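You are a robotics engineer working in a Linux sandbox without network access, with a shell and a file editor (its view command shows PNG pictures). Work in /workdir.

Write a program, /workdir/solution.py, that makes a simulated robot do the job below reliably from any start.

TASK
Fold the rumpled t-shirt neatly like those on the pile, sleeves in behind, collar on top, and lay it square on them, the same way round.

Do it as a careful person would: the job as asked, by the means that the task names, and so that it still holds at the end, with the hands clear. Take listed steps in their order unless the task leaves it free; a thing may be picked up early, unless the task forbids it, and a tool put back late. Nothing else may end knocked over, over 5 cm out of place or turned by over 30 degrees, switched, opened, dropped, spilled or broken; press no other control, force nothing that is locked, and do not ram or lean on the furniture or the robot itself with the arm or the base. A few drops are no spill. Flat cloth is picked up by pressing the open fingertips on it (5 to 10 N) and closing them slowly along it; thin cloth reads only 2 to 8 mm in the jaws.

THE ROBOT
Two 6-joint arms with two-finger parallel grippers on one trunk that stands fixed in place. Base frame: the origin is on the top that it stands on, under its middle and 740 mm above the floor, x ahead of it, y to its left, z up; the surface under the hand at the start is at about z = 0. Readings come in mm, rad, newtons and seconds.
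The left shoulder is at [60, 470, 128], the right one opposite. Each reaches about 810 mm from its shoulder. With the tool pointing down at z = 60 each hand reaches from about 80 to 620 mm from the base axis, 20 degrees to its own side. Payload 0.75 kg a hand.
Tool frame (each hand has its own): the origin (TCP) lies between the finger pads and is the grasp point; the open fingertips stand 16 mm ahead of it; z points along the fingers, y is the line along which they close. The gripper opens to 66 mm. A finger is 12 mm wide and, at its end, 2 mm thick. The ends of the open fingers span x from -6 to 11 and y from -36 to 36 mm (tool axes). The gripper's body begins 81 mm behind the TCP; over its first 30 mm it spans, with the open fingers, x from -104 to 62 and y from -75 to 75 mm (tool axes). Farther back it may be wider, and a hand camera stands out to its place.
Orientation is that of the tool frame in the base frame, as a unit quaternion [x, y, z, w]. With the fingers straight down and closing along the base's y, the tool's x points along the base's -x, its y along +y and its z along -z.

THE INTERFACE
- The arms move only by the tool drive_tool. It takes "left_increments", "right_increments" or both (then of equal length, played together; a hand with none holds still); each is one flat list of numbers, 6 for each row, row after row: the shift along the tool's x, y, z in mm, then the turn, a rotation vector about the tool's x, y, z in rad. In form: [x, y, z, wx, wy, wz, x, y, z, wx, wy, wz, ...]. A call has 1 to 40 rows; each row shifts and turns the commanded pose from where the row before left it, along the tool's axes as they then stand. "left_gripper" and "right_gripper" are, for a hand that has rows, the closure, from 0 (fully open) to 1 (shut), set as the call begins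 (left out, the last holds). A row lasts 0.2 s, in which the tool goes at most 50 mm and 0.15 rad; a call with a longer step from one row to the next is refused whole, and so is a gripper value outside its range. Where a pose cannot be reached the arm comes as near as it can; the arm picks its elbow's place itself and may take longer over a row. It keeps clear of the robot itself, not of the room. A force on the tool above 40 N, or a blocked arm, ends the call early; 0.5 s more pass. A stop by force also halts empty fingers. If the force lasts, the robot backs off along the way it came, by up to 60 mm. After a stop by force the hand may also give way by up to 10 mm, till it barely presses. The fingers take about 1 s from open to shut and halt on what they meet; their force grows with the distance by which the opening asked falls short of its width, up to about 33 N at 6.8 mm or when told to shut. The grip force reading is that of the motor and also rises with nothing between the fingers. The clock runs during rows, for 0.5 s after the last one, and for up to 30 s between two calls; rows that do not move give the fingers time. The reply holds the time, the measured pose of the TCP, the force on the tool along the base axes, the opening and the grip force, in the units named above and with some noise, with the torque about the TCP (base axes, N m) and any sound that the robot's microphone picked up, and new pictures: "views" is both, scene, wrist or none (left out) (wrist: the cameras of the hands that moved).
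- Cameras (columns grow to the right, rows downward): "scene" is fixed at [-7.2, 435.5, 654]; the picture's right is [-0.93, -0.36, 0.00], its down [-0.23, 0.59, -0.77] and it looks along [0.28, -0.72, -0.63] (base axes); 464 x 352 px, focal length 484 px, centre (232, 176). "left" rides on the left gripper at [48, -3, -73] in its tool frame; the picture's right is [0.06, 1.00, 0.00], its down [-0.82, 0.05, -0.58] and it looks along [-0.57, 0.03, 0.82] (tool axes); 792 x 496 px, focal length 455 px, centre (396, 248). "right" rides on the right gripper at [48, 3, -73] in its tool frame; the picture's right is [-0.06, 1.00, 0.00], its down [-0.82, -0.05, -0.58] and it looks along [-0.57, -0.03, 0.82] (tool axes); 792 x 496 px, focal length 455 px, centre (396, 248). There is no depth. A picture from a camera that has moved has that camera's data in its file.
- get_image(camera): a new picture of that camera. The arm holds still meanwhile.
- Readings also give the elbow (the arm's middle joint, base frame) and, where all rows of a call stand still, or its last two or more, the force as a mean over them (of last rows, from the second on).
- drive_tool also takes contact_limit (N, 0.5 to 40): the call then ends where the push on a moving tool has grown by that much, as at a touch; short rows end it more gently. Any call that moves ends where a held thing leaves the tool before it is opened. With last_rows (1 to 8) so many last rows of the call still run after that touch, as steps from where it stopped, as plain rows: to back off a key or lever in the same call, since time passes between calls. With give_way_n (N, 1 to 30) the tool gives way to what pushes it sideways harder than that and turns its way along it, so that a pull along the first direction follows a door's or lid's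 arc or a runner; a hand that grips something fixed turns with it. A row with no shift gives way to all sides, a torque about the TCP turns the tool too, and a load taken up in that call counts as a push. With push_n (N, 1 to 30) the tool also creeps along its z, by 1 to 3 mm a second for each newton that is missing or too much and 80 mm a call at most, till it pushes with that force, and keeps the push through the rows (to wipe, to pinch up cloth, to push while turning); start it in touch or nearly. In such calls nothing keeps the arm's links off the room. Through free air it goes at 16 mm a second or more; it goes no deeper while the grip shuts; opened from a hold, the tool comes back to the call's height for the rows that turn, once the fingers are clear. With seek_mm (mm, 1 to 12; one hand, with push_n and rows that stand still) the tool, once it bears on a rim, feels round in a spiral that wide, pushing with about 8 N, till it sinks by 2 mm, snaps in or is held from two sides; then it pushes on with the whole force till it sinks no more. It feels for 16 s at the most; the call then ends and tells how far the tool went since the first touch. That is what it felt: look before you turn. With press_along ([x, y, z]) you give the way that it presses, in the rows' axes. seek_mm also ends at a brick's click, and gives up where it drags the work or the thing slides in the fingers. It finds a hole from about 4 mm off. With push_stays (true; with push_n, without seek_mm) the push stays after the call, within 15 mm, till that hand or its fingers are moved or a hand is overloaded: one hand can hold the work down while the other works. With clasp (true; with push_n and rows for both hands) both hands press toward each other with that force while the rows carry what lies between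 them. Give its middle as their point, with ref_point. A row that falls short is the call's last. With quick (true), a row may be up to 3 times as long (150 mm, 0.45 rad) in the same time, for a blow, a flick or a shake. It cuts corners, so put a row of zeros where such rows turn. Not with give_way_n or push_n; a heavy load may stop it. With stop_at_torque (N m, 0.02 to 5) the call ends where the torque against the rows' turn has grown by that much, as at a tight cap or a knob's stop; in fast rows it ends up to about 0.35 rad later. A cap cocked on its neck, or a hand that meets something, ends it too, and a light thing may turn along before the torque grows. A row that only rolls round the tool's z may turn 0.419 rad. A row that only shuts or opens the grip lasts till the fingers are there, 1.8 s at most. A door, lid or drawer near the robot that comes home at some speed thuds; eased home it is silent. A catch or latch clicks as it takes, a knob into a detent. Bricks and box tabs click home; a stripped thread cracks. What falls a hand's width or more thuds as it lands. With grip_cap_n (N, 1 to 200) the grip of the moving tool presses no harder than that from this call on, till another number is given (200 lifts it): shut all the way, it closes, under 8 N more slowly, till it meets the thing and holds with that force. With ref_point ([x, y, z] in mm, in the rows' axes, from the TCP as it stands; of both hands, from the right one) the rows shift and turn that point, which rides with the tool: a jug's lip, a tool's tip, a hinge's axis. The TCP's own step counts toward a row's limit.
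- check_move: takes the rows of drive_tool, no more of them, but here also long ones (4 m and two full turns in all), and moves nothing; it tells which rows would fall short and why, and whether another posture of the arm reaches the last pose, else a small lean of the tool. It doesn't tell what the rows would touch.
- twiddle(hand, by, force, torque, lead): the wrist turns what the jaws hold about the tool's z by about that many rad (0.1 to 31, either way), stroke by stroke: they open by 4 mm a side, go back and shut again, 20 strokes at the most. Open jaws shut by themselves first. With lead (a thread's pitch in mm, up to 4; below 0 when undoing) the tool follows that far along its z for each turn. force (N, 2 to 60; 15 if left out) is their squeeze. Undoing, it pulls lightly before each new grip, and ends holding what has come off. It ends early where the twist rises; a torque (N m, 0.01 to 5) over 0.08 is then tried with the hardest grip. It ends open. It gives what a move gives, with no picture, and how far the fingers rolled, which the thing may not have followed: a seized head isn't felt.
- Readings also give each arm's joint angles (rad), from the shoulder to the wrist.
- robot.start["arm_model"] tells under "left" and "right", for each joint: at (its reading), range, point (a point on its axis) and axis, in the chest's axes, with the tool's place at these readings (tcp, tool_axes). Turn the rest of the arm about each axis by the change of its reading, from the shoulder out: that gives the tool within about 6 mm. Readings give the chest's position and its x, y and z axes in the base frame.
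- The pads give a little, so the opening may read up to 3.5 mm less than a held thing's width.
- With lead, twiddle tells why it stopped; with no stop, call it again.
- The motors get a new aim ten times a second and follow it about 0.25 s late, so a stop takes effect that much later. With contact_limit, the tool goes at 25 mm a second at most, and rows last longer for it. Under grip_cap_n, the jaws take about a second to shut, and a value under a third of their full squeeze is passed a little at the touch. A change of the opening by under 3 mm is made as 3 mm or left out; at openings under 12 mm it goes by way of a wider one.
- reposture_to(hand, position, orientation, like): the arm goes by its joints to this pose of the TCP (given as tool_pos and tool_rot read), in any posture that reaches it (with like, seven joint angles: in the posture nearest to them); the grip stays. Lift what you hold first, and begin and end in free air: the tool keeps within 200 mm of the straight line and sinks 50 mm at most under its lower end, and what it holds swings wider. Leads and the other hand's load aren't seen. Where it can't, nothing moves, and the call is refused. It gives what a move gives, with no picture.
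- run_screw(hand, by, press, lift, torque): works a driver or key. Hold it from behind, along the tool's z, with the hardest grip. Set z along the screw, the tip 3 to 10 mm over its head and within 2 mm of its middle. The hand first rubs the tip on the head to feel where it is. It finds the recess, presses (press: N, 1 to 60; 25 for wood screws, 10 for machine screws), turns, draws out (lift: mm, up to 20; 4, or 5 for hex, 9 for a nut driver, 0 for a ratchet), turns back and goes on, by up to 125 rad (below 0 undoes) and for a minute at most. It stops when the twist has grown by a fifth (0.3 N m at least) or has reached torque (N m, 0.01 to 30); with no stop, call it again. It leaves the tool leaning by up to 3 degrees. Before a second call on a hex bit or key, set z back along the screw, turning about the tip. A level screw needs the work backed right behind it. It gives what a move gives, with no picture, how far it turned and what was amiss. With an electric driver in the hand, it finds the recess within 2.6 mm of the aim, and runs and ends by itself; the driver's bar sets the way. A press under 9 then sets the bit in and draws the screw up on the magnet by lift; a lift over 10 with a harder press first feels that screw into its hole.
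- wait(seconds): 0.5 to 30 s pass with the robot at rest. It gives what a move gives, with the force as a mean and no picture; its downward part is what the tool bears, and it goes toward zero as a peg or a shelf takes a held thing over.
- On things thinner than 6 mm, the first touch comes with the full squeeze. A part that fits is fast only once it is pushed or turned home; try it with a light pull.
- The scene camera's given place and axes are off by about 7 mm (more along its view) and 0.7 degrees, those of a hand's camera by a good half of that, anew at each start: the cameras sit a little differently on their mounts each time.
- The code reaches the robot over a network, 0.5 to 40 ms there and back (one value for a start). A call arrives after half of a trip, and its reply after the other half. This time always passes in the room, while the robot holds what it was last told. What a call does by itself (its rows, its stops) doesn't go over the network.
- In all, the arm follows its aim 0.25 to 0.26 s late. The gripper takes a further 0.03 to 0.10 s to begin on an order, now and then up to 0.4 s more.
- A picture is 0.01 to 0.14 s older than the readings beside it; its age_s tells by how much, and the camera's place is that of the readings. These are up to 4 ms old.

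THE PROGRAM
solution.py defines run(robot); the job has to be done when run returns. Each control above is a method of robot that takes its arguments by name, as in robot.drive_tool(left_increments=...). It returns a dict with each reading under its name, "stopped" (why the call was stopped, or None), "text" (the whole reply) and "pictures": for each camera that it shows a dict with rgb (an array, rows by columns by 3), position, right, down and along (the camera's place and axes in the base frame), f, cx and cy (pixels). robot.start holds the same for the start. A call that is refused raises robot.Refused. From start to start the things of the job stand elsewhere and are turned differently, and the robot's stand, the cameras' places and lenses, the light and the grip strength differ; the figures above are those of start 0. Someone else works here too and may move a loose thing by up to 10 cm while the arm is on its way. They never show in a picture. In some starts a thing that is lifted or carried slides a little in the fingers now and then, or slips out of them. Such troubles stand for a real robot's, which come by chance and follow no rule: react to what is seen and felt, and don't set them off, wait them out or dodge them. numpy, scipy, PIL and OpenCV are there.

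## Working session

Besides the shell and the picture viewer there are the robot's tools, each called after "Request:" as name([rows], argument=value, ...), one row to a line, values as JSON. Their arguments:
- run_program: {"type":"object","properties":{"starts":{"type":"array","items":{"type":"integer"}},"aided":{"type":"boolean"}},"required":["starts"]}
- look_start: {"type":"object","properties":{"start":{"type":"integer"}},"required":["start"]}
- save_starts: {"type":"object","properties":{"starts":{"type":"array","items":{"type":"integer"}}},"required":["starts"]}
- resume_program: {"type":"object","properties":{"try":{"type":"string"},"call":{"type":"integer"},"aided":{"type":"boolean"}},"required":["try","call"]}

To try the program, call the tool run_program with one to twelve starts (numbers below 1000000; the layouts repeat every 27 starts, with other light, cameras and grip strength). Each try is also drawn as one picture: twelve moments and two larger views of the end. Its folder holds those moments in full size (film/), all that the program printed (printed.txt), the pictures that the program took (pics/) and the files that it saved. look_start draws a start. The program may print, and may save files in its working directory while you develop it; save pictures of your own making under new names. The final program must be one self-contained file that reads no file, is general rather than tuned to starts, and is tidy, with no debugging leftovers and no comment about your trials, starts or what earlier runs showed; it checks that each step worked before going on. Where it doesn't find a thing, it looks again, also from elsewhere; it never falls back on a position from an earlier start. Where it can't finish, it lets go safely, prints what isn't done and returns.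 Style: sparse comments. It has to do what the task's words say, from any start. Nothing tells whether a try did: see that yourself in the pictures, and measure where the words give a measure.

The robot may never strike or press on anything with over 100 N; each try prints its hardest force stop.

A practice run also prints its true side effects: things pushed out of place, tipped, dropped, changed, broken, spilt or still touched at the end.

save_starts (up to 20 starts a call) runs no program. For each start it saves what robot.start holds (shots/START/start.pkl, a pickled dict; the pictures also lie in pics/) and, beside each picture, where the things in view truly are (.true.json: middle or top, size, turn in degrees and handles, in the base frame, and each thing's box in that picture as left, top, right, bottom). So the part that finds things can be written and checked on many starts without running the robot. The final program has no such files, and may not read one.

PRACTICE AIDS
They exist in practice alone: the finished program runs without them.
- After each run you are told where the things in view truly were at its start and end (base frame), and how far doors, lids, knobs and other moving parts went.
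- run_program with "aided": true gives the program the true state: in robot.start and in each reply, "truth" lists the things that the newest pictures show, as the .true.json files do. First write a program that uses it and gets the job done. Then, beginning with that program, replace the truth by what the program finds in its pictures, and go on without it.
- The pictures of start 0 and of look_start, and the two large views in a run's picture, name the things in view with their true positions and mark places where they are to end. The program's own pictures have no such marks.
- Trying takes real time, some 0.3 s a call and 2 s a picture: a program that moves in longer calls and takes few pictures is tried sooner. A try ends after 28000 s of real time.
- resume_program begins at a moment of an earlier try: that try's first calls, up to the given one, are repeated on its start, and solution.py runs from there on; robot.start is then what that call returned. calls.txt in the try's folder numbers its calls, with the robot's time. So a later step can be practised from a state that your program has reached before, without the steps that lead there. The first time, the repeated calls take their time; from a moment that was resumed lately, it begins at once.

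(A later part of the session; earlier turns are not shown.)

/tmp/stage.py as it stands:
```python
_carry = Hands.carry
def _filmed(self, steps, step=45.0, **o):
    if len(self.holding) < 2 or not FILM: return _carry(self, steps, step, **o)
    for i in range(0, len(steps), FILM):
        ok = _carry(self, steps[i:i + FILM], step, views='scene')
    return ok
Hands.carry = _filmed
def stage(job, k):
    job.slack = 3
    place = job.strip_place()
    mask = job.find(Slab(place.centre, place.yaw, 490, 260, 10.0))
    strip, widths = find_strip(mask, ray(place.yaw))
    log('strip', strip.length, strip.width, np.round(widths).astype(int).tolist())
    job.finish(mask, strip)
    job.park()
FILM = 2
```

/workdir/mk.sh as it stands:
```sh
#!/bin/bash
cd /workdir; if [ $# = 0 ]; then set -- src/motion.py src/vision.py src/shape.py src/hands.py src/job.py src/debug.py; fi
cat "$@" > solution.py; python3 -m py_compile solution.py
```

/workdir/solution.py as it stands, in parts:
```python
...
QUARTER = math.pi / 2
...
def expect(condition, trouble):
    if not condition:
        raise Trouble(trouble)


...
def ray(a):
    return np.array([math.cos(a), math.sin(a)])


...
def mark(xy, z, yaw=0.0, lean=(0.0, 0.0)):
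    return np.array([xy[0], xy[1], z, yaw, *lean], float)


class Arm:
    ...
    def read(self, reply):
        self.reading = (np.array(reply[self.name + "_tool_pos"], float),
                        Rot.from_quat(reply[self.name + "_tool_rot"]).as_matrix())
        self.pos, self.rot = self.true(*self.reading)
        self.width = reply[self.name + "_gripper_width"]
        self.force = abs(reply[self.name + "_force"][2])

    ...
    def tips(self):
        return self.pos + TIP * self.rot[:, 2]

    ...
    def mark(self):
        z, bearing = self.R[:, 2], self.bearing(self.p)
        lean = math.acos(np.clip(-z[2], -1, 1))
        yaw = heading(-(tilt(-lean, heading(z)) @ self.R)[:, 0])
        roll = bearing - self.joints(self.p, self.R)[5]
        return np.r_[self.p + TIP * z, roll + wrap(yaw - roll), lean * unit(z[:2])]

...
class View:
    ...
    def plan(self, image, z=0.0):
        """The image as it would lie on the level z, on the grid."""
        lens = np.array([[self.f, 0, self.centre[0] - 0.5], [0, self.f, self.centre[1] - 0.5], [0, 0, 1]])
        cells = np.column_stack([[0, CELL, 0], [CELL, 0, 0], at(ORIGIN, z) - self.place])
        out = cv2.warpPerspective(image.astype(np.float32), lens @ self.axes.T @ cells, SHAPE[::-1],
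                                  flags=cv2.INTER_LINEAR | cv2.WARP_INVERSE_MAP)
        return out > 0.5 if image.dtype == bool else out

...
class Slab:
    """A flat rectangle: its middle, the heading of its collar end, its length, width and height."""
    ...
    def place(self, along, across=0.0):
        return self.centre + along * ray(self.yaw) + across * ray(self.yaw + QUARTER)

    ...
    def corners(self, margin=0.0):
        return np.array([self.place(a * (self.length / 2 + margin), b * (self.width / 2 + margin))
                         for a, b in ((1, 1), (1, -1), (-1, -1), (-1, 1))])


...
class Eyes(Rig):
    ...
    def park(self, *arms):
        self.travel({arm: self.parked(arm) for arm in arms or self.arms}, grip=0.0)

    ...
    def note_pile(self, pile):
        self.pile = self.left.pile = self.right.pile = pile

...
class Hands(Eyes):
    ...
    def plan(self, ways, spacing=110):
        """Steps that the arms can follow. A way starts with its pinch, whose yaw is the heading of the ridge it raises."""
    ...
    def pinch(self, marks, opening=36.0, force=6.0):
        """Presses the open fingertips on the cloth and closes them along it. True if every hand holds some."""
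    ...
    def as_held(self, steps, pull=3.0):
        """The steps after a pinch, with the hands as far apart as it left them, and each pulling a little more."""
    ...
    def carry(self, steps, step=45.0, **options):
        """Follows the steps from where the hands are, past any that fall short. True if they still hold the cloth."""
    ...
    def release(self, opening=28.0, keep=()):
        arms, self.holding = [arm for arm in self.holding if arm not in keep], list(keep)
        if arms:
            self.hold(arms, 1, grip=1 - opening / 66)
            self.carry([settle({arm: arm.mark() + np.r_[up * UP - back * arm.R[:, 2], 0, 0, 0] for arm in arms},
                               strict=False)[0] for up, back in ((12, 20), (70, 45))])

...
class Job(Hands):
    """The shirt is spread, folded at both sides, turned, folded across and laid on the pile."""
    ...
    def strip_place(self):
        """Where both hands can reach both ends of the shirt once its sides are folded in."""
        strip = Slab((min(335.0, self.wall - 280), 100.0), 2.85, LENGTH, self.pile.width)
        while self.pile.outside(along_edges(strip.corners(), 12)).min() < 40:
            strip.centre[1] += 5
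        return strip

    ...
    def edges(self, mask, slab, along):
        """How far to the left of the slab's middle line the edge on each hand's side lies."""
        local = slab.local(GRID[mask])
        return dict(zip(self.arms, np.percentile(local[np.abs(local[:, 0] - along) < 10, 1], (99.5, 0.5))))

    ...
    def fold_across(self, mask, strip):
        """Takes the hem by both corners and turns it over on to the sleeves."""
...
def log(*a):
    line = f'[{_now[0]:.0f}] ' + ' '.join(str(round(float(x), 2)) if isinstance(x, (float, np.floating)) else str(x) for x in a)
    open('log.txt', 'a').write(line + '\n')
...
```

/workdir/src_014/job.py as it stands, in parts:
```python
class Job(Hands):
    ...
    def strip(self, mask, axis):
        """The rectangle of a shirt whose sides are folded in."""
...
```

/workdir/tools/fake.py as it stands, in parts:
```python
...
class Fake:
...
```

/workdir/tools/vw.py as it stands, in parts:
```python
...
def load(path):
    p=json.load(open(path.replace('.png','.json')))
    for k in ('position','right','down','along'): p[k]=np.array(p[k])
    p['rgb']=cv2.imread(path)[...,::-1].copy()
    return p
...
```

```bash
cd /workdir && diff src/job.py src_hemover/job.py; diff src/motion.py src_hemover/motion.py; diff src/hands.py src_hemover/hands.py; cat tools/dry.py; cat tools/ed.py
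```

```text
202,203c202,203
<     def edges(self, mask, slab, along, inset):
<         """How far to the left of the slab's middle line each hand takes the edge on its own side."""
---
>     def edges(self, mask, slab, along):
>         """How far to the left of the slab's middle line the edge on each hand's side lies."""
205,207c205,210
<         row = local[np.abs(local[:, 0] - along) < 10, 1]
<         sides = np.percentile(row, 99.5) - inset, np.percentile(row, 0.5) + inset
<         return dict(zip(self.arms, sides if math.cos(slab.yaw) > 0 else sides[::-1]))
---
>         return dict(zip(self.arms, np.percentile(local[np.abs(local[:, 0] - along) < 10, 1], (99.5, 0.5))))
> 
>     def astride(self, sides, slab, along, z, lean=0.7, turn=0.0):
>         """A mark for each hand at its edge of the slab. The hands lean inward; a turn of 1 turns the cloth over."""
>         return {arm: mark(slab.place(along, across), z, slab.yaw + arm.side * turn * math.pi,
>                           -arm.side * lean * ray(slab.yaw + QUARTER)) for arm, across in sides.items()}
210,224c213,226
<         """Takes the shoulders by both edges and turns them over on to the hem."""
<         start, end, ways = strip.length / 2 - 55, 5 - strip.length / 2, {}
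<         sides = self.edges(mask, strip, start, 12)
<         middle = np.mean(list(sides.values()))
<         for arm, across in sides.items():
<             inwards = arm.side * ray(strip.yaw + QUARTER)
<             ways[arm] = [mark(strip.place(start, across), 6, strip.yaw, 0.2 * inwards)]
<             for share in np.linspace(0, 1, 10)[1:]:
<                 s = share * math.pi
<                 xy = strip.place(start + (end - start) * (1 - math.cos(s)) / 2, across - share * middle)
<                 z = 0.4 * (start - end) * math.sin(s) + 12 + 26 * share
<                 ways[arm].append(mark(xy, z, strip.yaw + arm.side * s, 0.75 * inwards))
<         dump('turned', self.views, mask, [way[k] for way in ways.values() for k in (0, -1)], [strip.corners()], z=10.0)
<         steps = self.plan(ways)
<         expect(self.pinch(steps[0], 42, 9), "the shoulders cannot be pinched")
---
>         """Takes the hem by both corners and turns it over on to the sleeves."""
>         start = strip.length / 2 - 22
>         end = 2 * (self.pile.length + 9) - strip.length - start
>         sides = {arm: across - arm.side * 12 for arm, across in self.edges(mask, strip, start).items()}
>         shift = np.mean([*self.edges(mask, strip, end - 20).values()]) - np.mean([*sides.values()])
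>         path = [self.astride(sides, strip, start, 3, 0.2)]
>         for share in np.linspace(0, 1, 10)[1:]:
>             s = share * math.pi
>             path.append(self.astride({arm: across + share * shift for arm, across in sides.items()}, strip,
>                                      start + (end - start) * (1 - math.cos(s)) / 2,
>                                      0.4 * (start - end) * math.sin(s) + 12 + 24 * share, 0.75, -share))
>         dump('turned', self.views, mask, [*path[0].values(), *path[-1].values()], [strip.corners()], z=10.0)
>         steps = self.plan({arm: [step[arm] for step in path] for arm in self.arms})
>         expect(self.pinch(steps[0], 42, 9), "the hem cannot be pinched")
227c229
<         expect(self.carry(steps[:half], 30) and self.carry(steps[half:], 25), "the shirt slipped while it was folded across")
---
>         expect(self.carry(steps[:half], 30) and self.carry(steps[half:], 25), "the hem slipped while it was turned over")
231,235c233,236
<     def stack(self, mask, packet, under, hem):
<         """Takes the packet by both edges at the shoulders, all layers together, and lays it on the pile."""
<         pile = self.pile
<         along = min(packet.length / 2 - 55, packet.local(hem)[0] - 22)
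<         outer, lower = self.edges(mask, packet, along, 0), self.edges(under, packet, along, 0)
---
>     def stack(self, mask, packet, under):
>         """Takes the packet at the shoulders, all layers together, turns it over and lays it on the pile."""
>         pile, along = self.pile, packet.length / 2 - 55
>         outer, lower = self.edges(mask, packet, -along), self.edges(under, packet, -along)
237,242c238
<         high = pile.top + 175
< 
<         def held(slab, along, z, lean=0.7):
<             return {arm: mark(slab.place(along, sides[arm]), z, slab.yaw, -arm.side * lean * ray(slab.yaw + QUARTER))
<                     for arm in self.arms}
< 
---
>         held, high = functools.partial(self.astride, sides), pile.top + 205
247,249c243,246
<         path = [held(packet, along, 8, 0.15), held(packet, along - 3, 50, 0.5), held(packet, along - 20, 100),
<                 held(packet, along - 80, high), held(midway, 0, high), first, held(pile, start + 15, pile.top + 125),
<                 held(pile, end - 22, pile.top + 72), held(pile, end + 3, pile.top + 50), last]
---
>         path = [held(packet, on - along, z, lean, turn - 1) for on, z, lean, turn in (
>             (0, 8, 0.15, 0), (4, 55, 0.6, 0.06), (30, 115, 0.75, 0.2), (80, 175, 0.75, 0.38), (110, high, 0.75, 0.6))]
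>         path += [held(midway, 0, high), first, held(pile, start + 3, pile.top + 165), held(pile, start + 15, pile.top + 125),
>                  held(pile, end - 22, pile.top + 72), held(pile, end + 3, pile.top + 50), last]
252c249
<         steps = self.plan({arm: [step[arm] for step in path] for arm in self.arms})
---
>         steps = self.plan({arm: [step[arm] for step in path] for arm in self.arms}, 65)
255d251
<         lift = min(i for i, step in enumerate(steps) if step[self.left][2] > 99) + 1
257c253
<         for part, speed in ((steps[:lift], 25), (steps[lift:over], 35), (steps[over:], 22)):
---
>         for part, speed in ((steps[:over], 28), (steps[over:], 22)):
267c263
<     def inspect(self, before, packet, patch):
---
>     def inspect(self, before):
269,270c265
<         pile = self.pile
<         after = self.look_at_pile()
---
>         pile, after = self.pile, self.look_at_pile()
273c268
<         laid = find_print(after, self.wall, pile.centre)
---
>         model, laid = find_print(before, self.wall, pile.centre, pile.top), find_print(after, self.wall, pile.centre)
279,281c274,276
<         log('print', pile.local(laid.centre), packet.local(patch.centre), wrap(2 * (laid.yaw - pile.yaw)) / 2, wrap(2 * (patch.yaw - packet.yaw)) / 2, laid.top, patch.top)
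<         self.check(pile.local(laid.centre) - packet.local(patch.centre), 22, "the shirt lies off the pile's middle")
<         self.check(wrap(2 * (laid.yaw - pile.yaw - patch.yaw + packet.yaw)) / 2, 0.2, "the shirt lies askew on the pile")
---
>         log('print', pile.local(laid.centre), pile.local(model.centre), laid.top, laid.length, laid.width, model.length, model.width)
>         self.check(pile.local(laid.centre) - pile.local(model.centre), 25, "the shirt lies off the pile's middle")
>         self.check(wrap(2 * (laid.yaw - pile.yaw)) / 2, 0.2, "the shirt lies askew on the pile")
291c286,289
<         under, strip = self.align_strip()
---
>         self.finish(*self.align_strip())
> 
>     def finish(self, under, strip):
>         strip.yaw = wrap(strip.yaw + math.pi)
294c292
<         mask = self.find(Slab(strip.place(-125), strip.yaw, 290, 260, 20.0))
---
>         mask = self.find(Slab(strip.place(-100), strip.yaw, 290, 260, 20.0))
296c294
<         patch = find_print(self.views, self.wall, packet.centre)
---
>         packet.yaw = wrap(packet.yaw + math.pi)
298d295
<         expect(self.print is not None and patch, "the shirt's front is not on top")
301,303c298,299
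<         self.check(packet.local(patch.centre)[1] + 6, 20, "the collar is not in the middle")
<         self.stack(mask, packet, under, strip.place(-strip.length / 2))
<         self.inspect(before, packet, patch)
---
>         self.stack(mask, packet, under)
>         self.inspect(before)
2a3
> import functools
223c223
<     def plan(self, ways):
---
>     def plan(self, ways, spacing=110):
225c225
<         steps = between([dict(zip(ways, marks)) for marks in zip(*ways.values())], 110)
---
>         steps = between([dict(zip(ways, marks)) for marks in zip(*ways.values())], spacing)
"""dry.py [layouts]: kinematic run on canned masks for the piles of the given layouts"""
import sys,os,json,glob,time,pickle; sys.path.insert(0,'/workdir/tools'); os.chdir('/tmp')
import numpy as np, cv2
from fake import Fake
ns={}; exec(open('/workdir/solution.py').read(),ns)
Slab=ns['Slab']; poly=lambda p: ns['filled'](np.array(p,float)); M=lambda n: cv2.imread(f'/workdir/runs/011_start7/{n}.png',0)>0
flat=[(340+x,y) for x,y in ns['PATTERNS'][0]]
J=ns['Job']; ns['dump']=lambda *a,**k:None; ns['Logged'].CAP=1e3
verbose='-v' in sys.argv
ns['log']=lambda *a: print(*[round(float(x),2) if isinstance(x,float) else x for x in a]) if verbose or a[0] in('ENDED','TROUBLE') else last.append(a)
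st=pickle.load(open('/workdir/runs/022_start7/state.pkl','rb'))
for V in [int(v) for v in sys.argv[1:] if v!='-v'] or range(23):
    last=[]; wall=(600,586,644)[V%3]
    t=json.load(open(sorted(glob.glob(f'/workdir/shots/{V}/pics/*scene.true.json'))[0])); t=t['things']
    p=max([x for x in t if 'folded' in x['name']],key=lambda x:x['centre'][2]); yaw=np.radians([v for k,v in p.items() if 'turn' in k or 'yaw' in k][0]+90)
    rough=[(x+(10 if y>300 else 0)*(1 if V%2 else -1),y-(30 if y>300 else 0)) for x,y in flat]; one=[(wall-290+x,y) for x,y in ns['PATTERNS'][1]]
    laid=poly([(460,535),(420,330),(330,60),(290,100),(300,300)]); x0=wall-300
    masks=[M('m00_heap'),laid,M('m02_diag'),poly(rough),poly(one),poly([(x0+max(x,-88),y) for x,y in ns['PATTERNS'][0]]),poly([(x0+np.clip(x,-90,90),y) for x,y in ns['PATTERNS'][0]]),'strip','packet']
    def shirt(s,z=4):
        m=masks.pop(0); s.print=1 if len(masks) in (4,5) else None
        if isinstance(m,str):
            q=s.strip_place(); q.width=176; m=poly(q.corners() if m=='strip' else Slab(q.place(100),q.yaw,226,185).corners())
        s.mask=m; s.unseen=m&False; s.print=1 if len(masks) in (0,4,5) else None; return m
    def survey(s):
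        s.wall=s.left.wall=s.right.wall=wall; s.left_end,s.right_end=(548 if V%3==0 else 650),-530; s.note_pile(Slab(p['centre'][:2],yaw,219,181,37))
        for arm in s.arms:
            arm.view=ns['View'](f.start['pictures'][arm.name],arm); arm.fingers=np.unpackbits(st['arms'][arm.name][1]).reshape(496,792)>0
            arm.blind=ns['grown'](np.pad(arm.fingers[1:-1,1:-1],1,constant_values=True),12)
    J.survey=survey; J.shirt=shirt; J.pile_moved=lambda s:False; J.ATTEMPTS=1; J.inspect=lambda *a:None; J.locate_pile=lambda s:s.look(Slab(s.pile.centre,s.pile.yaw,300,300,40)); ns['find_print']=lambda v,w,c:Slab(c,0,70,140,40)
    ns['_chosen'].clear(); f=Fake(ns,V); t0=time.time(); j=J(f); print('   run', j.run(), 'fetch', j.fetch(j.pile.centre,52)); j.park()
    print(V,np.round(p['centre'][:2]),round(yaw,2),'bad',f.bad,'t',round(f.t),'gap',round(f.mingap),'cpu',round(time.time()-t0,1),[(round(a[1]),round(a[3])) for a in last if a[0]=='lay from'],[a[-1] for a in last if a[0]=='lay flat'])
def sub(f,a,b,n=1):
    s=open(f).read(); assert s.count(a)>=1,(f,a)
    assert n==0 or s.count(a)==n,(f,a,s.count(a))
    open(f,'w').write(s.replace(a,b))
def cut(f,a,b,new):
    s=open(f).read(); i=s.index(a); j=s.index(b,i+1) if b else len(s); open(f,'w').write(s[:i]+new+s[j:])
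M,V,S,H,J,D=[f'/workdir/src/{n}.py' for n in ('motion','vision','shape','hands','job','debug')]
```

```bash
cd /workdir && cat tools/sheet2.py; cat /tmp/t2.py; grep -h -E "packet|strip |flap |check the collar" runs/036_start*/log.txt | grep -v "check the \(sides\|folded sides\)" | cut -c1-170 | head -120
```

```text
"""sheet2.py RUN pattern[,pattern] starts|all [x0 x1 y0 y1 scale ncols]: cropped plan dumps"""
import sys,re; sys.path.insert(0,'/workdir/tools')
from vw import *
runs=sorted(glob.glob(f'/workdir/runs/{sys.argv[1]}_*'),key=lambda r:int(r.split('start')[-1]))
if sys.argv[3]!='all': runs=[r for r in runs if r.split('start')[-1] in sys.argv[3].split(',')]
x0,x1,y0,y1,sc,n=[float(v) for v in sys.argv[4:10]] if len(sys.argv)>4 else (70,640,-80,490,1.1,6)
ims=[]
for r in runs:
  for pat in sys.argv[2].split(','):
    sl=slice(None)
    if '@' in pat: pat,s=pat.split('@'); sl=slice(*[int(x) if x else None for x in s.split(':')])
    for f in sorted(glob.glob(f'{r}/d*{pat}*.png'))[sl]:
        im=cv2.imread(f); k=im.shape[0]/345
        im=im[int((648-x1)/2*k):int((648-x0)/2*k),int((658-y1)/2*k):int((658-y0)/2*k)]
        ims.append(lab(cv2.resize(im,None,fx=sc/k,fy=sc/k,interpolation=cv2.INTER_CUBIC if sc>k else cv2.INTER_AREA),r.split('start')[-1]+' '+os.path.basename(f)[1:-4]))
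cv2.imwrite('/workdir/view/a.png',tile(ims,int(n))); print(len(ims))
exec(open('/workdir/tools/replay.py').read())
run=sys.argv[1]; tiles=[]
for d in sorted(glob.glob(f'/workdir/runs/{run}_start*')):
    name=os.path.basename(d); T=Try(name)
    for c,i,L in looks(T,'packet '):
        v=T.views(c); tr=[m for m in L[:i] if 'truth' in m][-1]; cs=np.array(eval(re.search(r"'corners': (\[\[.*?\]\])",tr)[1]))[:,:2]
        t=np.hstack([plan_image([w],30,None,[cs],(300,630,-110,230),1.45) for w in v]); cv2.putText(t,name+' '+L[i].split('[')[-1][:0]+str(max(eval('['+L[i].split('[')[-1]))),(3,14),0,0.5,(0,255,255),1); tiles.append(t)
while len(tiles)%4: tiles.append(tiles[0]*0)
cv2.imwrite('/workdir/view/a.png',np.vstack([np.hstack(tiles[i:i+4]) for i in range(0,len(tiles),4)]))
[187] flap left 144.04
[187] flap right 44.82
[213] strip 425.6 173.27 1.6 [321.35533059 211.71044384] [170, 174, 176, 176, 178, 176, 174, 174, 172, 170, 170, 166, 162, 162]
[232] strip 426.07 176.56 2.83 [328.90145561 105.55182175] [185, 187, 185, 185, 184, 180, 178, 175, 175, 173, 170, 168, 166, 164]
[258] packet 228.43 216.54 -0.36 [202, 203, 216, 217, 217, 216, 217, 217, 217, 219, 217, 212, 209, 190]
[553] flap left 153.3
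[553] flap right 65.06
[157] flap left 153.91
[157] flap right 51.1
[184] strip 427.37 178.22 1.59 [331.55244444 209.55405486] [178, 180, 178, 178, 180, 178, 178, 178, 176, 178, 178, 178, 178, 178]
[203] strip 429.14 180.1 2.81 [332.45661665 101.77018011] [182, 185, 185, 182, 182, 181, 180, 180, 178, 178, 180, 180, 180, 178]
[230] packet 227.07 208.81 -0.36 [194, 198, 200, 203, 206, 208, 210, 213, 215, 217, 216, 216, 214, 207]
[176] flap left 152.33
[176] flap right 52.33
[197] strip 427.8 176.07 1.56 [334.76152469 213.74197111] [170, 174, 178, 176, 176, 176, 178, 178, 178, 176, 176, 178, 176, 178]
[215] strip 428.54 179.41 2.84 [333.73511297 104.15019029] [189, 192, 190, 188, 184, 180, 180, 178, 177, 177, 176, 178, 179, 178]
[241] packet 227.11 206.96 -0.34 [198, 200, 202, 205, 207, 208, 211, 211, 211, 210, 210, 207, 204, 203]
[420] flap left 144.46
[420] flap right 64.88
[446] strip 422.96 176.08 1.56 [332.80022405 212.97996006] [178, 178, 178, 176, 176, 178, 178, 176, 176, 172, 172, 170, 170, 170]
[463] strip 423.37 178.46 2.82 [332.46624943 101.5705721 ] [180, 184, 182, 181, 180, 180, 178, 178, 177, 173, 173, 175, 173, 171]
[489] packet 231.0 223.56 -0.27 [201, 207, 214, 218, 222, 225, 228, 231, 230, 230, 226, 225, 217, 209]
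[155] flap left 142.39
[155] flap right 44.86
[181] strip 426.85 171.2 1.6 [330.3611132  210.65650634] [170, 174, 174, 174, 174, 174, 174, 170, 172, 170, 168, 168, 166, 164]
[201] strip 426.86 174.04 2.83 [331.5104061  104.60296467] [180, 184, 184, 182, 179, 178, 175, 173, 172, 171, 169, 169, 168, 165]
[227] packet 224.71 201.87 -0.27 [195, 195, 195, 198, 201, 202, 205, 205, 206, 207, 209, 206, 200, 191]
[227] check the collar is not in the middle -6.43 20 
[145] flap left 149.59
[145] flap right 45.87
[166] strip 418.6 171.34 1.6 [325.27849023 213.05832263] [158, 166, 172, 174, 176, 176, 176, 176, 172, 168, 170, 168, 166, 168]
[187] strip 424.3 172.77 2.82 [333.68217431 105.91214163] [169, 173, 180, 178, 177, 177, 176, 175, 172, 171, 170, 170, 168, 168]
[212] packet 230.71 199.42 -0.31 [191, 195, 196, 199, 200, 206, 210, 211, 211, 206, 203, 197, 190, 186]
[155] flap left 153.15
[155] flap right 48.82
[177] strip 428.68 180.14 1.59 [337.44370316 210.94418728] [172, 178, 180, 182, 182, 182, 184, 182, 180, 178, 180, 178, 178, 178]
[196] strip 430.95 185.11 2.82 [333.78441672 104.40608927] [187, 190, 190, 188, 188, 187, 185, 185, 182, 181, 180, 179, 179, 182]
[222] packet 227.08 211.75 -0.3 [204, 206, 209, 210, 211, 212, 212, 212, 214, 216, 219, 219, 214, 208]
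[522] flap left 153.58
[522] flap right 55.69
[548] strip 425.86 169.01 1.57 [336.88434086 212.99159038] [158, 160, 166, 170, 172, 172, 170, 166, 168, 168, 168, 170, 170, 170]
    under, strip = self.align_strip()
[148] flap left 146.35
[148] flap right 55.16
[173] strip 428.29 166.45 1.61 [321.99287188 215.79727528] [167, 166, 166, 166, 170, 172, 171, 168, 168, 166, 166, 164, 163, 162]
[194] strip 430.13 171.68 2.84 [330.67090938 104.95632463] [182, 177, 176, 175, 176, 175, 174, 170, 168, 167, 166, 165, 162, 160]
[220] packet 223.33 188.89 -0.32 [183, 182, 185, 185, 184, 186, 188, 190, 192, 194, 194, 196, 195, 192]
[220] check the collar is not in the middle -2.67 20 
[202] flap left 136.76
[202] flap right 58.14
[227] strip 421.24 166.26 1.6 [318.36510138 216.65095171] [154, 162, 162, 164, 164, 166, 168, 166, 168, 166, 166, 166, 168, 166]
[247] strip 423.43 167.82 2.81 [335.19147789 107.14315156] [168, 173, 170, 168, 166, 168, 168, 168, 168, 167, 167, 168, 168, 167]
[274] packet 229.13 199.52 -0.28 [181, 186, 191, 196, 198, 201, 204, 206, 207, 205, 203, 201, 197, 195]
[274] check the collar is not in the middle -19.39 20 
[157] flap left 155.38
[157] flap right 48.49
[179] strip 419.17 172.09 1.59 [328.74031822 211.49123593] [170, 162, 166, 166, 170, 174, 178, 178, 176, 172, 172, 172, 172, 170]
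[197] strip 422.57 178.51 2.83 [333.73454133 103.14955725] [187, 178, 179, 180, 180, 180, 181, 180, 176, 173, 172, 171, 171, 168]
[223] packet 226.99 218.16 -0.38 [196, 199, 204, 207, 213, 217, 224, 228, 231, 231, 230, 227, 219, 214]
[154] flap left 148.51
[154] flap right 42.26
[180] strip 427.53 178.14 1.55 [340.9105949  211.36864139] [174, 176, 180, 180, 180, 180, 180, 178, 178, 178, 178, 176, 176, 176]
[200] strip 429.97 180.97 2.84 [331.75360977 105.04112371] [188, 187, 188, 187, 187, 185, 182, 180, 179, 178, 178, 177, 176, 177]
[226] packet 227.4 206.28 -0.32 [195, 196, 195, 199, 209, 211, 210, 208, 208, 206, 208, 206, 203, 199]
[464] flap left 152.21
[464] flap right 55.45
[486] strip 427.95 176.23 1.6 [341.61389058 213.18330298] [174, 174, 178, 180, 178, 178, 178, 176, 176, 174, 174, 174, 176, 176]
[506] strip 428.93 178.14 2.82 [332.13626289 104.59397326] [185, 185, 184, 182, 182, 180, 179, 177, 176, 175, 175, 177, 175, 177]
[532] packet 229.01 201.86 -0.31 [192, 193, 196, 197, 198, 201, 203, 206, 211, 210, 211, 210, 208, 200]
[363] flap left 148.73
[363] flap right 71.3
[389] strip 422.95 181.03 1.6 [324.78280651 217.21726272] [164, 178, 186, 190, 190, 188, 182, 182, 182, 180, 178, 176, 176, 172]
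[411] strip 420.68 182.27 2.79 [329.75741023 105.82364503] [177, 185, 193, 197, 195, 189, 186, 182, 182, 179, 178, 179, 177, 173]
[437] packet 225.79 212.02 -0.39 [213, 213, 212, 212, 211, 212, 214, 216, 214, 212, 210, 203, 200, 198]
[146] flap left 149.33
[146] flap right 56.31
[167] strip 424.87 168.2 1.59 [328.49193706 214.63828225] [162, 166, 168, 168, 170, 170, 168, 168, 170, 168, 168, 168, 170, 168]
[187] strip 424.78 172.14 2.82 [332.33695206 106.65004756] [178, 180, 178, 176, 175, 172, 172, 172, 172, 170, 171, 173, 172, 170]
[212] packet 229.41 197.14 -0.35 [187, 189, 190, 192, 193, 196, 198, 203, 205, 207, 206, 206, 203, 193]
[212] check the collar is not in the middle -4.11 20 
[518] flap left 148.91
[518] flap right 50.26
[544] strip 425.64 173.16 1.59 [331.48005852 214.46719756] [160, 164, 168, 172, 174, 174, 174, 176, 176, 174, 174, 172, 172, 172]
[564] strip 426.91 177.2 2.82 [332.2651897  105.63967231] [181, 182, 182, 182, 179, 177, 178, 177, 177, 177, 177, 177, 174, 174]
```

```bash
cd /workdir && sed -n 28,52p src/hands.py; python3 /tmp/t2.py 036 2>&1 | tail -3
```

```text
        self.wall = self.left_end = self.right_end = self.pile = None
        self.views, self.mask, self.print, self.unseen = [], None, None, None

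    def travel(self, goals, **options):
        """Takes empty hands to poses in free air, by way of places farther apart if they would meet."""
        def drawn_back(arm, pose):
            away = max(0.0, min(120.0, np.linalg.norm(pose[0][:2] - arm.shoulder[:2]) - 330))
            return pose[0] + at(-away * ray(arm.bearing(pose[0])), 20), pose[1]

        def route(arm, leave, arrive):
            here = (arm.p, arm.R)
            if arm not in goals:
                return [here, here]
            stops = [here] + [drawn_back(arm, here)] * leave + [drawn_back(arm, goals[arm])] * arrive + [goals[arm]]
            return [pose for a, b in zip(stops, stops[1:]) for pose in arm.swing(a, b)]

        for arm in goals:
            if arm.adrift:
                self.anchor(arm)
        routes = []
        for leave, arrive in ((0, 0), (0, 1), (1, 0), (1, 1)):
            paths = {arm: route(arm, leave, arrive) for arm in self.arms}
            even = [resample(way, np.linspace(0, len(way) - 1, 25)) for way in paths.values()]
            gaps = [gap(dict(zip(paths, poses))) for poses in zip(*even)]
            routes.append((min(gaps), paths))
```

View /workdir/view/a.png

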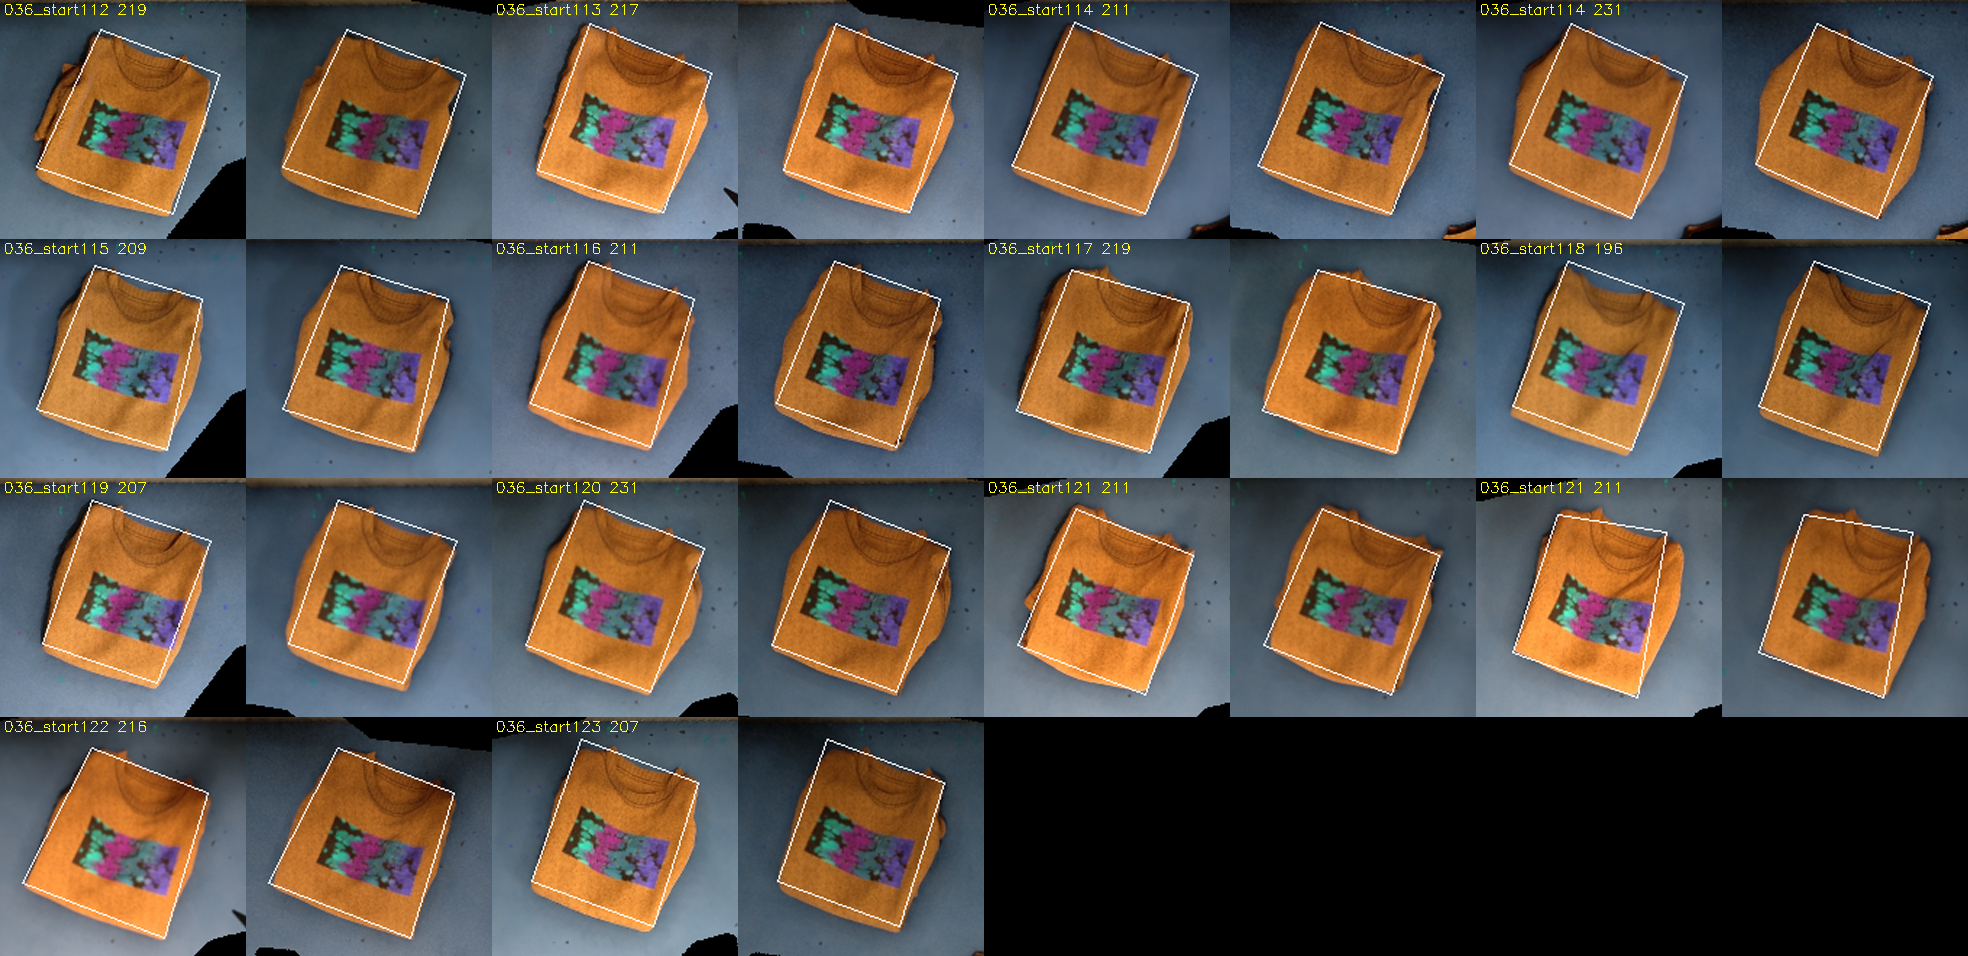

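```bash
cd /workdir && cat st/mk.sh st/across_body.py; ls st; ls -d runs/03[7-9]*; grep -h -E "packet|VARY" runs/03[7-9]*/log.txt | cut -c1-200
```

```text
#!/bin/bash
# mk.sh BODY "python lines" try:call...
cd /workdir; b=$1; (cat st/$b.py; echo "$2") > /tmp/stage.py; shift 2; python3 tools/mkres.py /tmp/stage.py "$@"

def stage(job, k):
    place = job.strip_place()
    mask = job.find(Slab(place.centre, place.yaw, 490, 260, 10.0))
    strip, widths = find_strip(mask, ray(place.yaw))
    log('strip', strip.length, strip.width, np.round(widths).astype(int).tolist())
    job.fold_across(mask, strip)
    m = job.find(Slab(strip.place(-125), strip.yaw, 290, 260, 20.0))
    packet, widths = find_strip(m, -ray(strip.yaw))
    log('packet', packet.length, packet.width, packet.yaw, np.round(widths).astype(int).tolist())
    print('packet', round(packet.length), np.round(widths).astype(int).tolist())
    dump('packet', job.views, m, [], [packet.corners(), outline(mask)], z=20.0)
across_body.py
film_carry.py
finish_body.py
hem.py
mk.sh
turn.py
runs/037_start120
runs/038_start120
runs/039_start120
[222] packet 218.5 218.08 -0.28 [195, 203, 209, 217, 219, 226, 229, 230, 228, 227, 223, 217, 209, 207]
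[227] packet 221.03 216.84 -0.29 [194, 203, 213, 217, 220, 221, 222, 224, 223, 221, 217, 212, 206, 204]
[226] packet 218.94 223.08 -0.31 [201, 205, 210, 214, 216, 218, 221, 225, 231, 232, 235, 237, 239, 241]
```

```bash
cd /workdir && cat tools/mkres.py; cat > st/roll_body.py <<'EOF'

H, T = 60, 0.42
def roll(self, mask, strip):
    start, end, ways = strip.length / 2 - 55, 5 - strip.length / 2, {}
    sides = self.edges(mask, strip, start, 12)
    middle = np.mean(list(sides.values()))
    for arm, across in sides.items():
        inwards = arm.side * ray(strip.yaw + QUARTER)
        ways[arm] = [mark(strip.place(start, across), 6, strip.yaw, 0.2 * inwards)]
        for share, z, turn in ((0.03, 0.5 * H, 0.1), (0.1, 0.85 * H, 0.27), (0.2, H, 0.5), (0.32, H, 0.75), (0.45, H, 1), (0.7, H, 1), (0.9, 0.5 * H + 22, 1), (1, 38, 1)):
            xy = strip.place(start + (end - start) * share, across - share * middle)
            ways[arm].append(mark(xy, z, strip.yaw + arm.side * turn * math.pi, 0.75 * inwards))
    steps = self.plan(ways)
    expect(self.pinch(steps[0], 42, 9), "the shoulders cannot be pinched")
    steps = self.as_held(steps)
    half = len(steps) * 2 // 3
    expect(self.carry(steps[:half], 30) and self.carry(steps[half:], 25), "the shirt slipped while it was folded across")
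    log('at', *[np.round(arm.tips() - steps[-1][arm][:3]) for arm in self.arms])
    self.release(32)
Job.fold_across = roll
EOF
cat st/across_body.py >> st/roll_body.py; ./mk.sh; st/mk.sh roll_body "H = 65" 036_start120:80; tail -30 solution.py | cut -c1-200
```

```text
"""mkres.py STAGEFILE try:call ... : solution.py that goes on from those moments"""
import sys,pickle,base64,zlib,re,subprocess,numpy as np
S={}
for a in sys.argv[2:]:
    t,c=a.split(':'); c=int(c); st=pickle.load(open(f'/workdir/runs/{t}/state.pkl','rb'))
    line=[l for l in open(f'/workdir/runs/{t}/calls.txt') if l.split()[0]==str(c)][0]
    st['states']=st['states'].get(c); st['t']=float(line.split()[1]); st['n']=c; st['name']=t
    S[a]=st
def plain(o):
    if isinstance(o,np.ndarray): return ('arr',str(o.dtype),o.shape,o.tobytes())
    if isinstance(o,np.generic): return o.item()
    if isinstance(o,dict): return {k:plain(v) for k,v in o.items()}
    if isinstance(o,(list,tuple)): return [plain(v) for v in o]
    return o
blob=base64.b64encode(zlib.compress(pickle.dumps(plain(S)))).decode()
open('/tmp/res.py','w').write(f'''
import base64 as _b64, zlib as _z
def _un(o):
    if isinstance(o, tuple): return np.frombuffer(o[3], o[1]).reshape(o[2]).copy()
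    if isinstance(o, dict): return {{k: _un(v) for k, v in o.items()}}
    if isinstance(o, list): return [_un(v) for v in o]
    return o
_S = _un(_pk.loads(_z.decompress(_b64.b64decode("{blob}"))))
def _VIEW(robot, arm):
    return robot.start['pictures'].get(arm.name) or robot.get_image(camera=arm.name)['pictures'][arm.name]
def run(robot):
    k, st = min(enumerate(_S.values()), key=lambda e: abs(e[1]['t'] - robot.start['t']) + np.linalg.norm(e[1]['states']['left'][0] - robot.start['left_tool_pos']) / 200)
    lg = Logged(robot); lg.start = dict(robot.start, **st['start']); lg.n = st['n']; _now[0] = st['t']; lg.CAP = st['t'] + 200
    _V[0] = k; log('resumed', st['name'], st['n'], k)
    job = Job(lg); job.wall = job.left.wall = job.right.wall = st['wall']; job.left_end, job.right_end = st.get('ends', (640, -520)); job.note_pile(Slab(**st['pile']))
    for arm in job.arms:
        arm.error, f = st['arms'][arm.name]; arm.fingers = np.unpackbits(f)[:496 * 792].reshape(496, 792) > 0
        arm.read(robot.start); arm.p, arm.R = st['states'][arm.name][:2]
        arm.view = View(_VIEW(robot, arm), arm); arm.blind = grown(np.pad(arm.fingers[1:-1, 1:-1], 1, constant_values=True), 12)
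    try: stage(job, k)
    except BaseException as e: log('ENDED', _tb.format_exc()); print('ended', type(e).__name__, e)
    finally: save(job); flush()
''')
subprocess.run(['/workdir/mk.sh']+[f'src/{n}.py' for n in ('motion','vision','shape','hands','job','debug')]+[sys.argv[1],'/tmp/res.py'])
    log('strip', strip.length, strip.width, np.round(widths).astype(int).tolist())
    job.fold_across(mask, strip)
    m = job.find(Slab(strip.place(-125), strip.yaw, 290, 260, 20.0))
    packet, widths = find_strip(m, -ray(strip.yaw))
    log('packet', packet.length, packet.width, packet.yaw, np.round(widths).astype(int).tolist())
    print('packet', round(packet.length), np.round(widths).astype(int).tolist())
    dump('packet', job.views, m, [], [packet.corners(), outline(mask)], z=20.0)
H = 65

import base64 as _b64, zlib as _z
def _un(o):
    if isinstance(o, tuple): return np.frombuffer(o[3], o[1]).reshape(o[2]).copy()
    if isinstance(o, dict): return {k: _un(v) for k, v in o.items()}
    if isinstance(o, list): return [_un(v) for v in o]
    return o
_S = _un(_pk.loads(_z.decompress(_b64.b64decode("eJzt3X90HMV9APA7S/IZ4iAaoE3yUtY8N0Glfa7BjuzwoHPYJudGmGcwv5yYSlfp5FMsS5Z0AhPH7KYgasjVhrJuC9S8tA0hSUl/0JfX9IXnXeKXPAwkcdzgpKRpthQagwmWISF6yXHX+7EnrXZmZ2d
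def _VIEW(robot, arm):
    return robot.start['pictures'].get(arm.name) or robot.get_image(camera=arm.name)['pictures'][arm.name]
def run(robot):
    k, st = min(enumerate(_S.values()), key=lambda e: abs(e[1]['t'] - robot.start['t']) + np.linalg.norm(e[1]['states']['left'][0] - robot.start['left_tool_pos']) / 200)
    lg = Logged(robot); lg.start = dict(robot.start, **st['start']); lg.n = st['n']; _now[0] = st['t']; lg.CAP = st['t'] + 200
    _V[0] = k; log('resumed', st['name'], st['n'], k)
    job = Job(lg); job.wall = job.left.wall = job.right.wall = st['wall']; job.left_end, job.right_end = st.get('ends', (640, -520)); job.note_pile(Slab(**st['pile']))
    for arm in job.arms:
        arm.error, f = st['arms'][arm.name]; arm.fingers = np.unpackbits(f)[:496 * 792].reshape(496, 792) > 0
        arm.read(robot.start); arm.p, arm.R = st['states'][arm.name][:2]
        arm.view = View(_VIEW(robot, arm), arm); arm.blind = grown(np.pad(arm.fingers[1:-1, 1:-1], 1, constant_values=True), 12)
    try: stage(job, k)
    except BaseException as e: log('ENDED', _tb.format_exc()); print('ended', type(e).__name__, e)
    finally: save(job); flush()
```

```bash
cd /tmp && cat > /tmp/t3.py <<'EOF'
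import sys,pickle; sys.path.insert(0,'/workdir/tools')
import numpy as np
from fake import Fake
ns={}; exec(open('/workdir/solution.py').read(),ns); Slab=ns['Slab']
ns['log']=print; ns['dump']=lambda *a,**k:None
st=pickle.load(open('/workdir/runs/036_start120/state.pkl','rb'))
f=Fake(ns,12); j=ns['Job'](f); j.wall=j.left.wall=j.right.wall=st['wall']; j.note_pile(Slab(**st['pile']))
q=j.strip_place(); q.width=176; m=ns['filled'](q.corners()); j.mask=m
j.park(); t=f.t; j.fold_across(m,q); print(f.bad,f.t-t,f.mingap)
EOF
python3 /tmp/t3.py
```

```text
touch [ 1.  3. 14.] [ 2. -4. 13.]
shut (array([ 1.,  3., 14.]), 5) (array([ 2., -4., 13.]), 5)
as held 5.777027268673899 -5.763570320929929
at [-0. -0. -0.] [-0. -0. -0.]
0 18.900000000000002 40.885715102990716
```

Request:
resume_program(try="036_start120", call=80, aided=true)

```text
start 120: the program ran to its end; ended at 223 s after 17 calls; force stops 0; side effects: none; picture: runs/040_start120/film.png
truly, at the start (base frame, mm): orange t-shirt middle [173.0, 64.0, 26.0], its own corners (two of the hem, then the upper outer ends) [[187.0, 51.0, 1.0], [178.0, 118.0, 1.0], [172.0, 159.0, 5.0], [205.0, -29.0, 1.0]], the middle of its top edge [218.0, 170.0, 1.0], 24% lying open; folded orange t-shirt middle [210.0, -279.0, 31.0], turned -101.0 degrees; folded orange t-shirt middle [219.0, -293.0, 10.0], turned -103.0 degrees
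truly, at the end (base frame, mm): orange t-shirt middle [474.0, 62.0, 14.0], its own corners (two of the hem, then the upper outer ends) [[598.0, 122.0, 20.0], [554.0, 3.0, 9.0], [509.0, 80.0, 6.0], [440.0, 56.0, 13.0]], the middle of its top edge [578.0, 35.0, 6.0], 28% lying open
packet 208 [189, 189, 189, 189, 189, 191, 193, 193, 195, 196, 198, 200, 201, 202]
```

```bash
cd /workdir; python3 /tmp/t2.py 040; grep truth runs/040_start120/log.txt | tail -1 | cut -c1-400; ls runs/040_start120/pics | tail -4
```

```text
[223]     truth [[598, 122, 20], [554, 3, 9], [509, 80, 6], [440, 56, 13]] neck [578.0, 35.0, 6.0] open 0.28 top 45.0 {'corners': [[412.0, 176.0, 12.0], [354.0, 1.0, 10.0], [535.0, -57.0, 10.0], [598.0, 133.0, 23.0]]}
124_left.json
124_left.png
124_right.json
124_right.png
```

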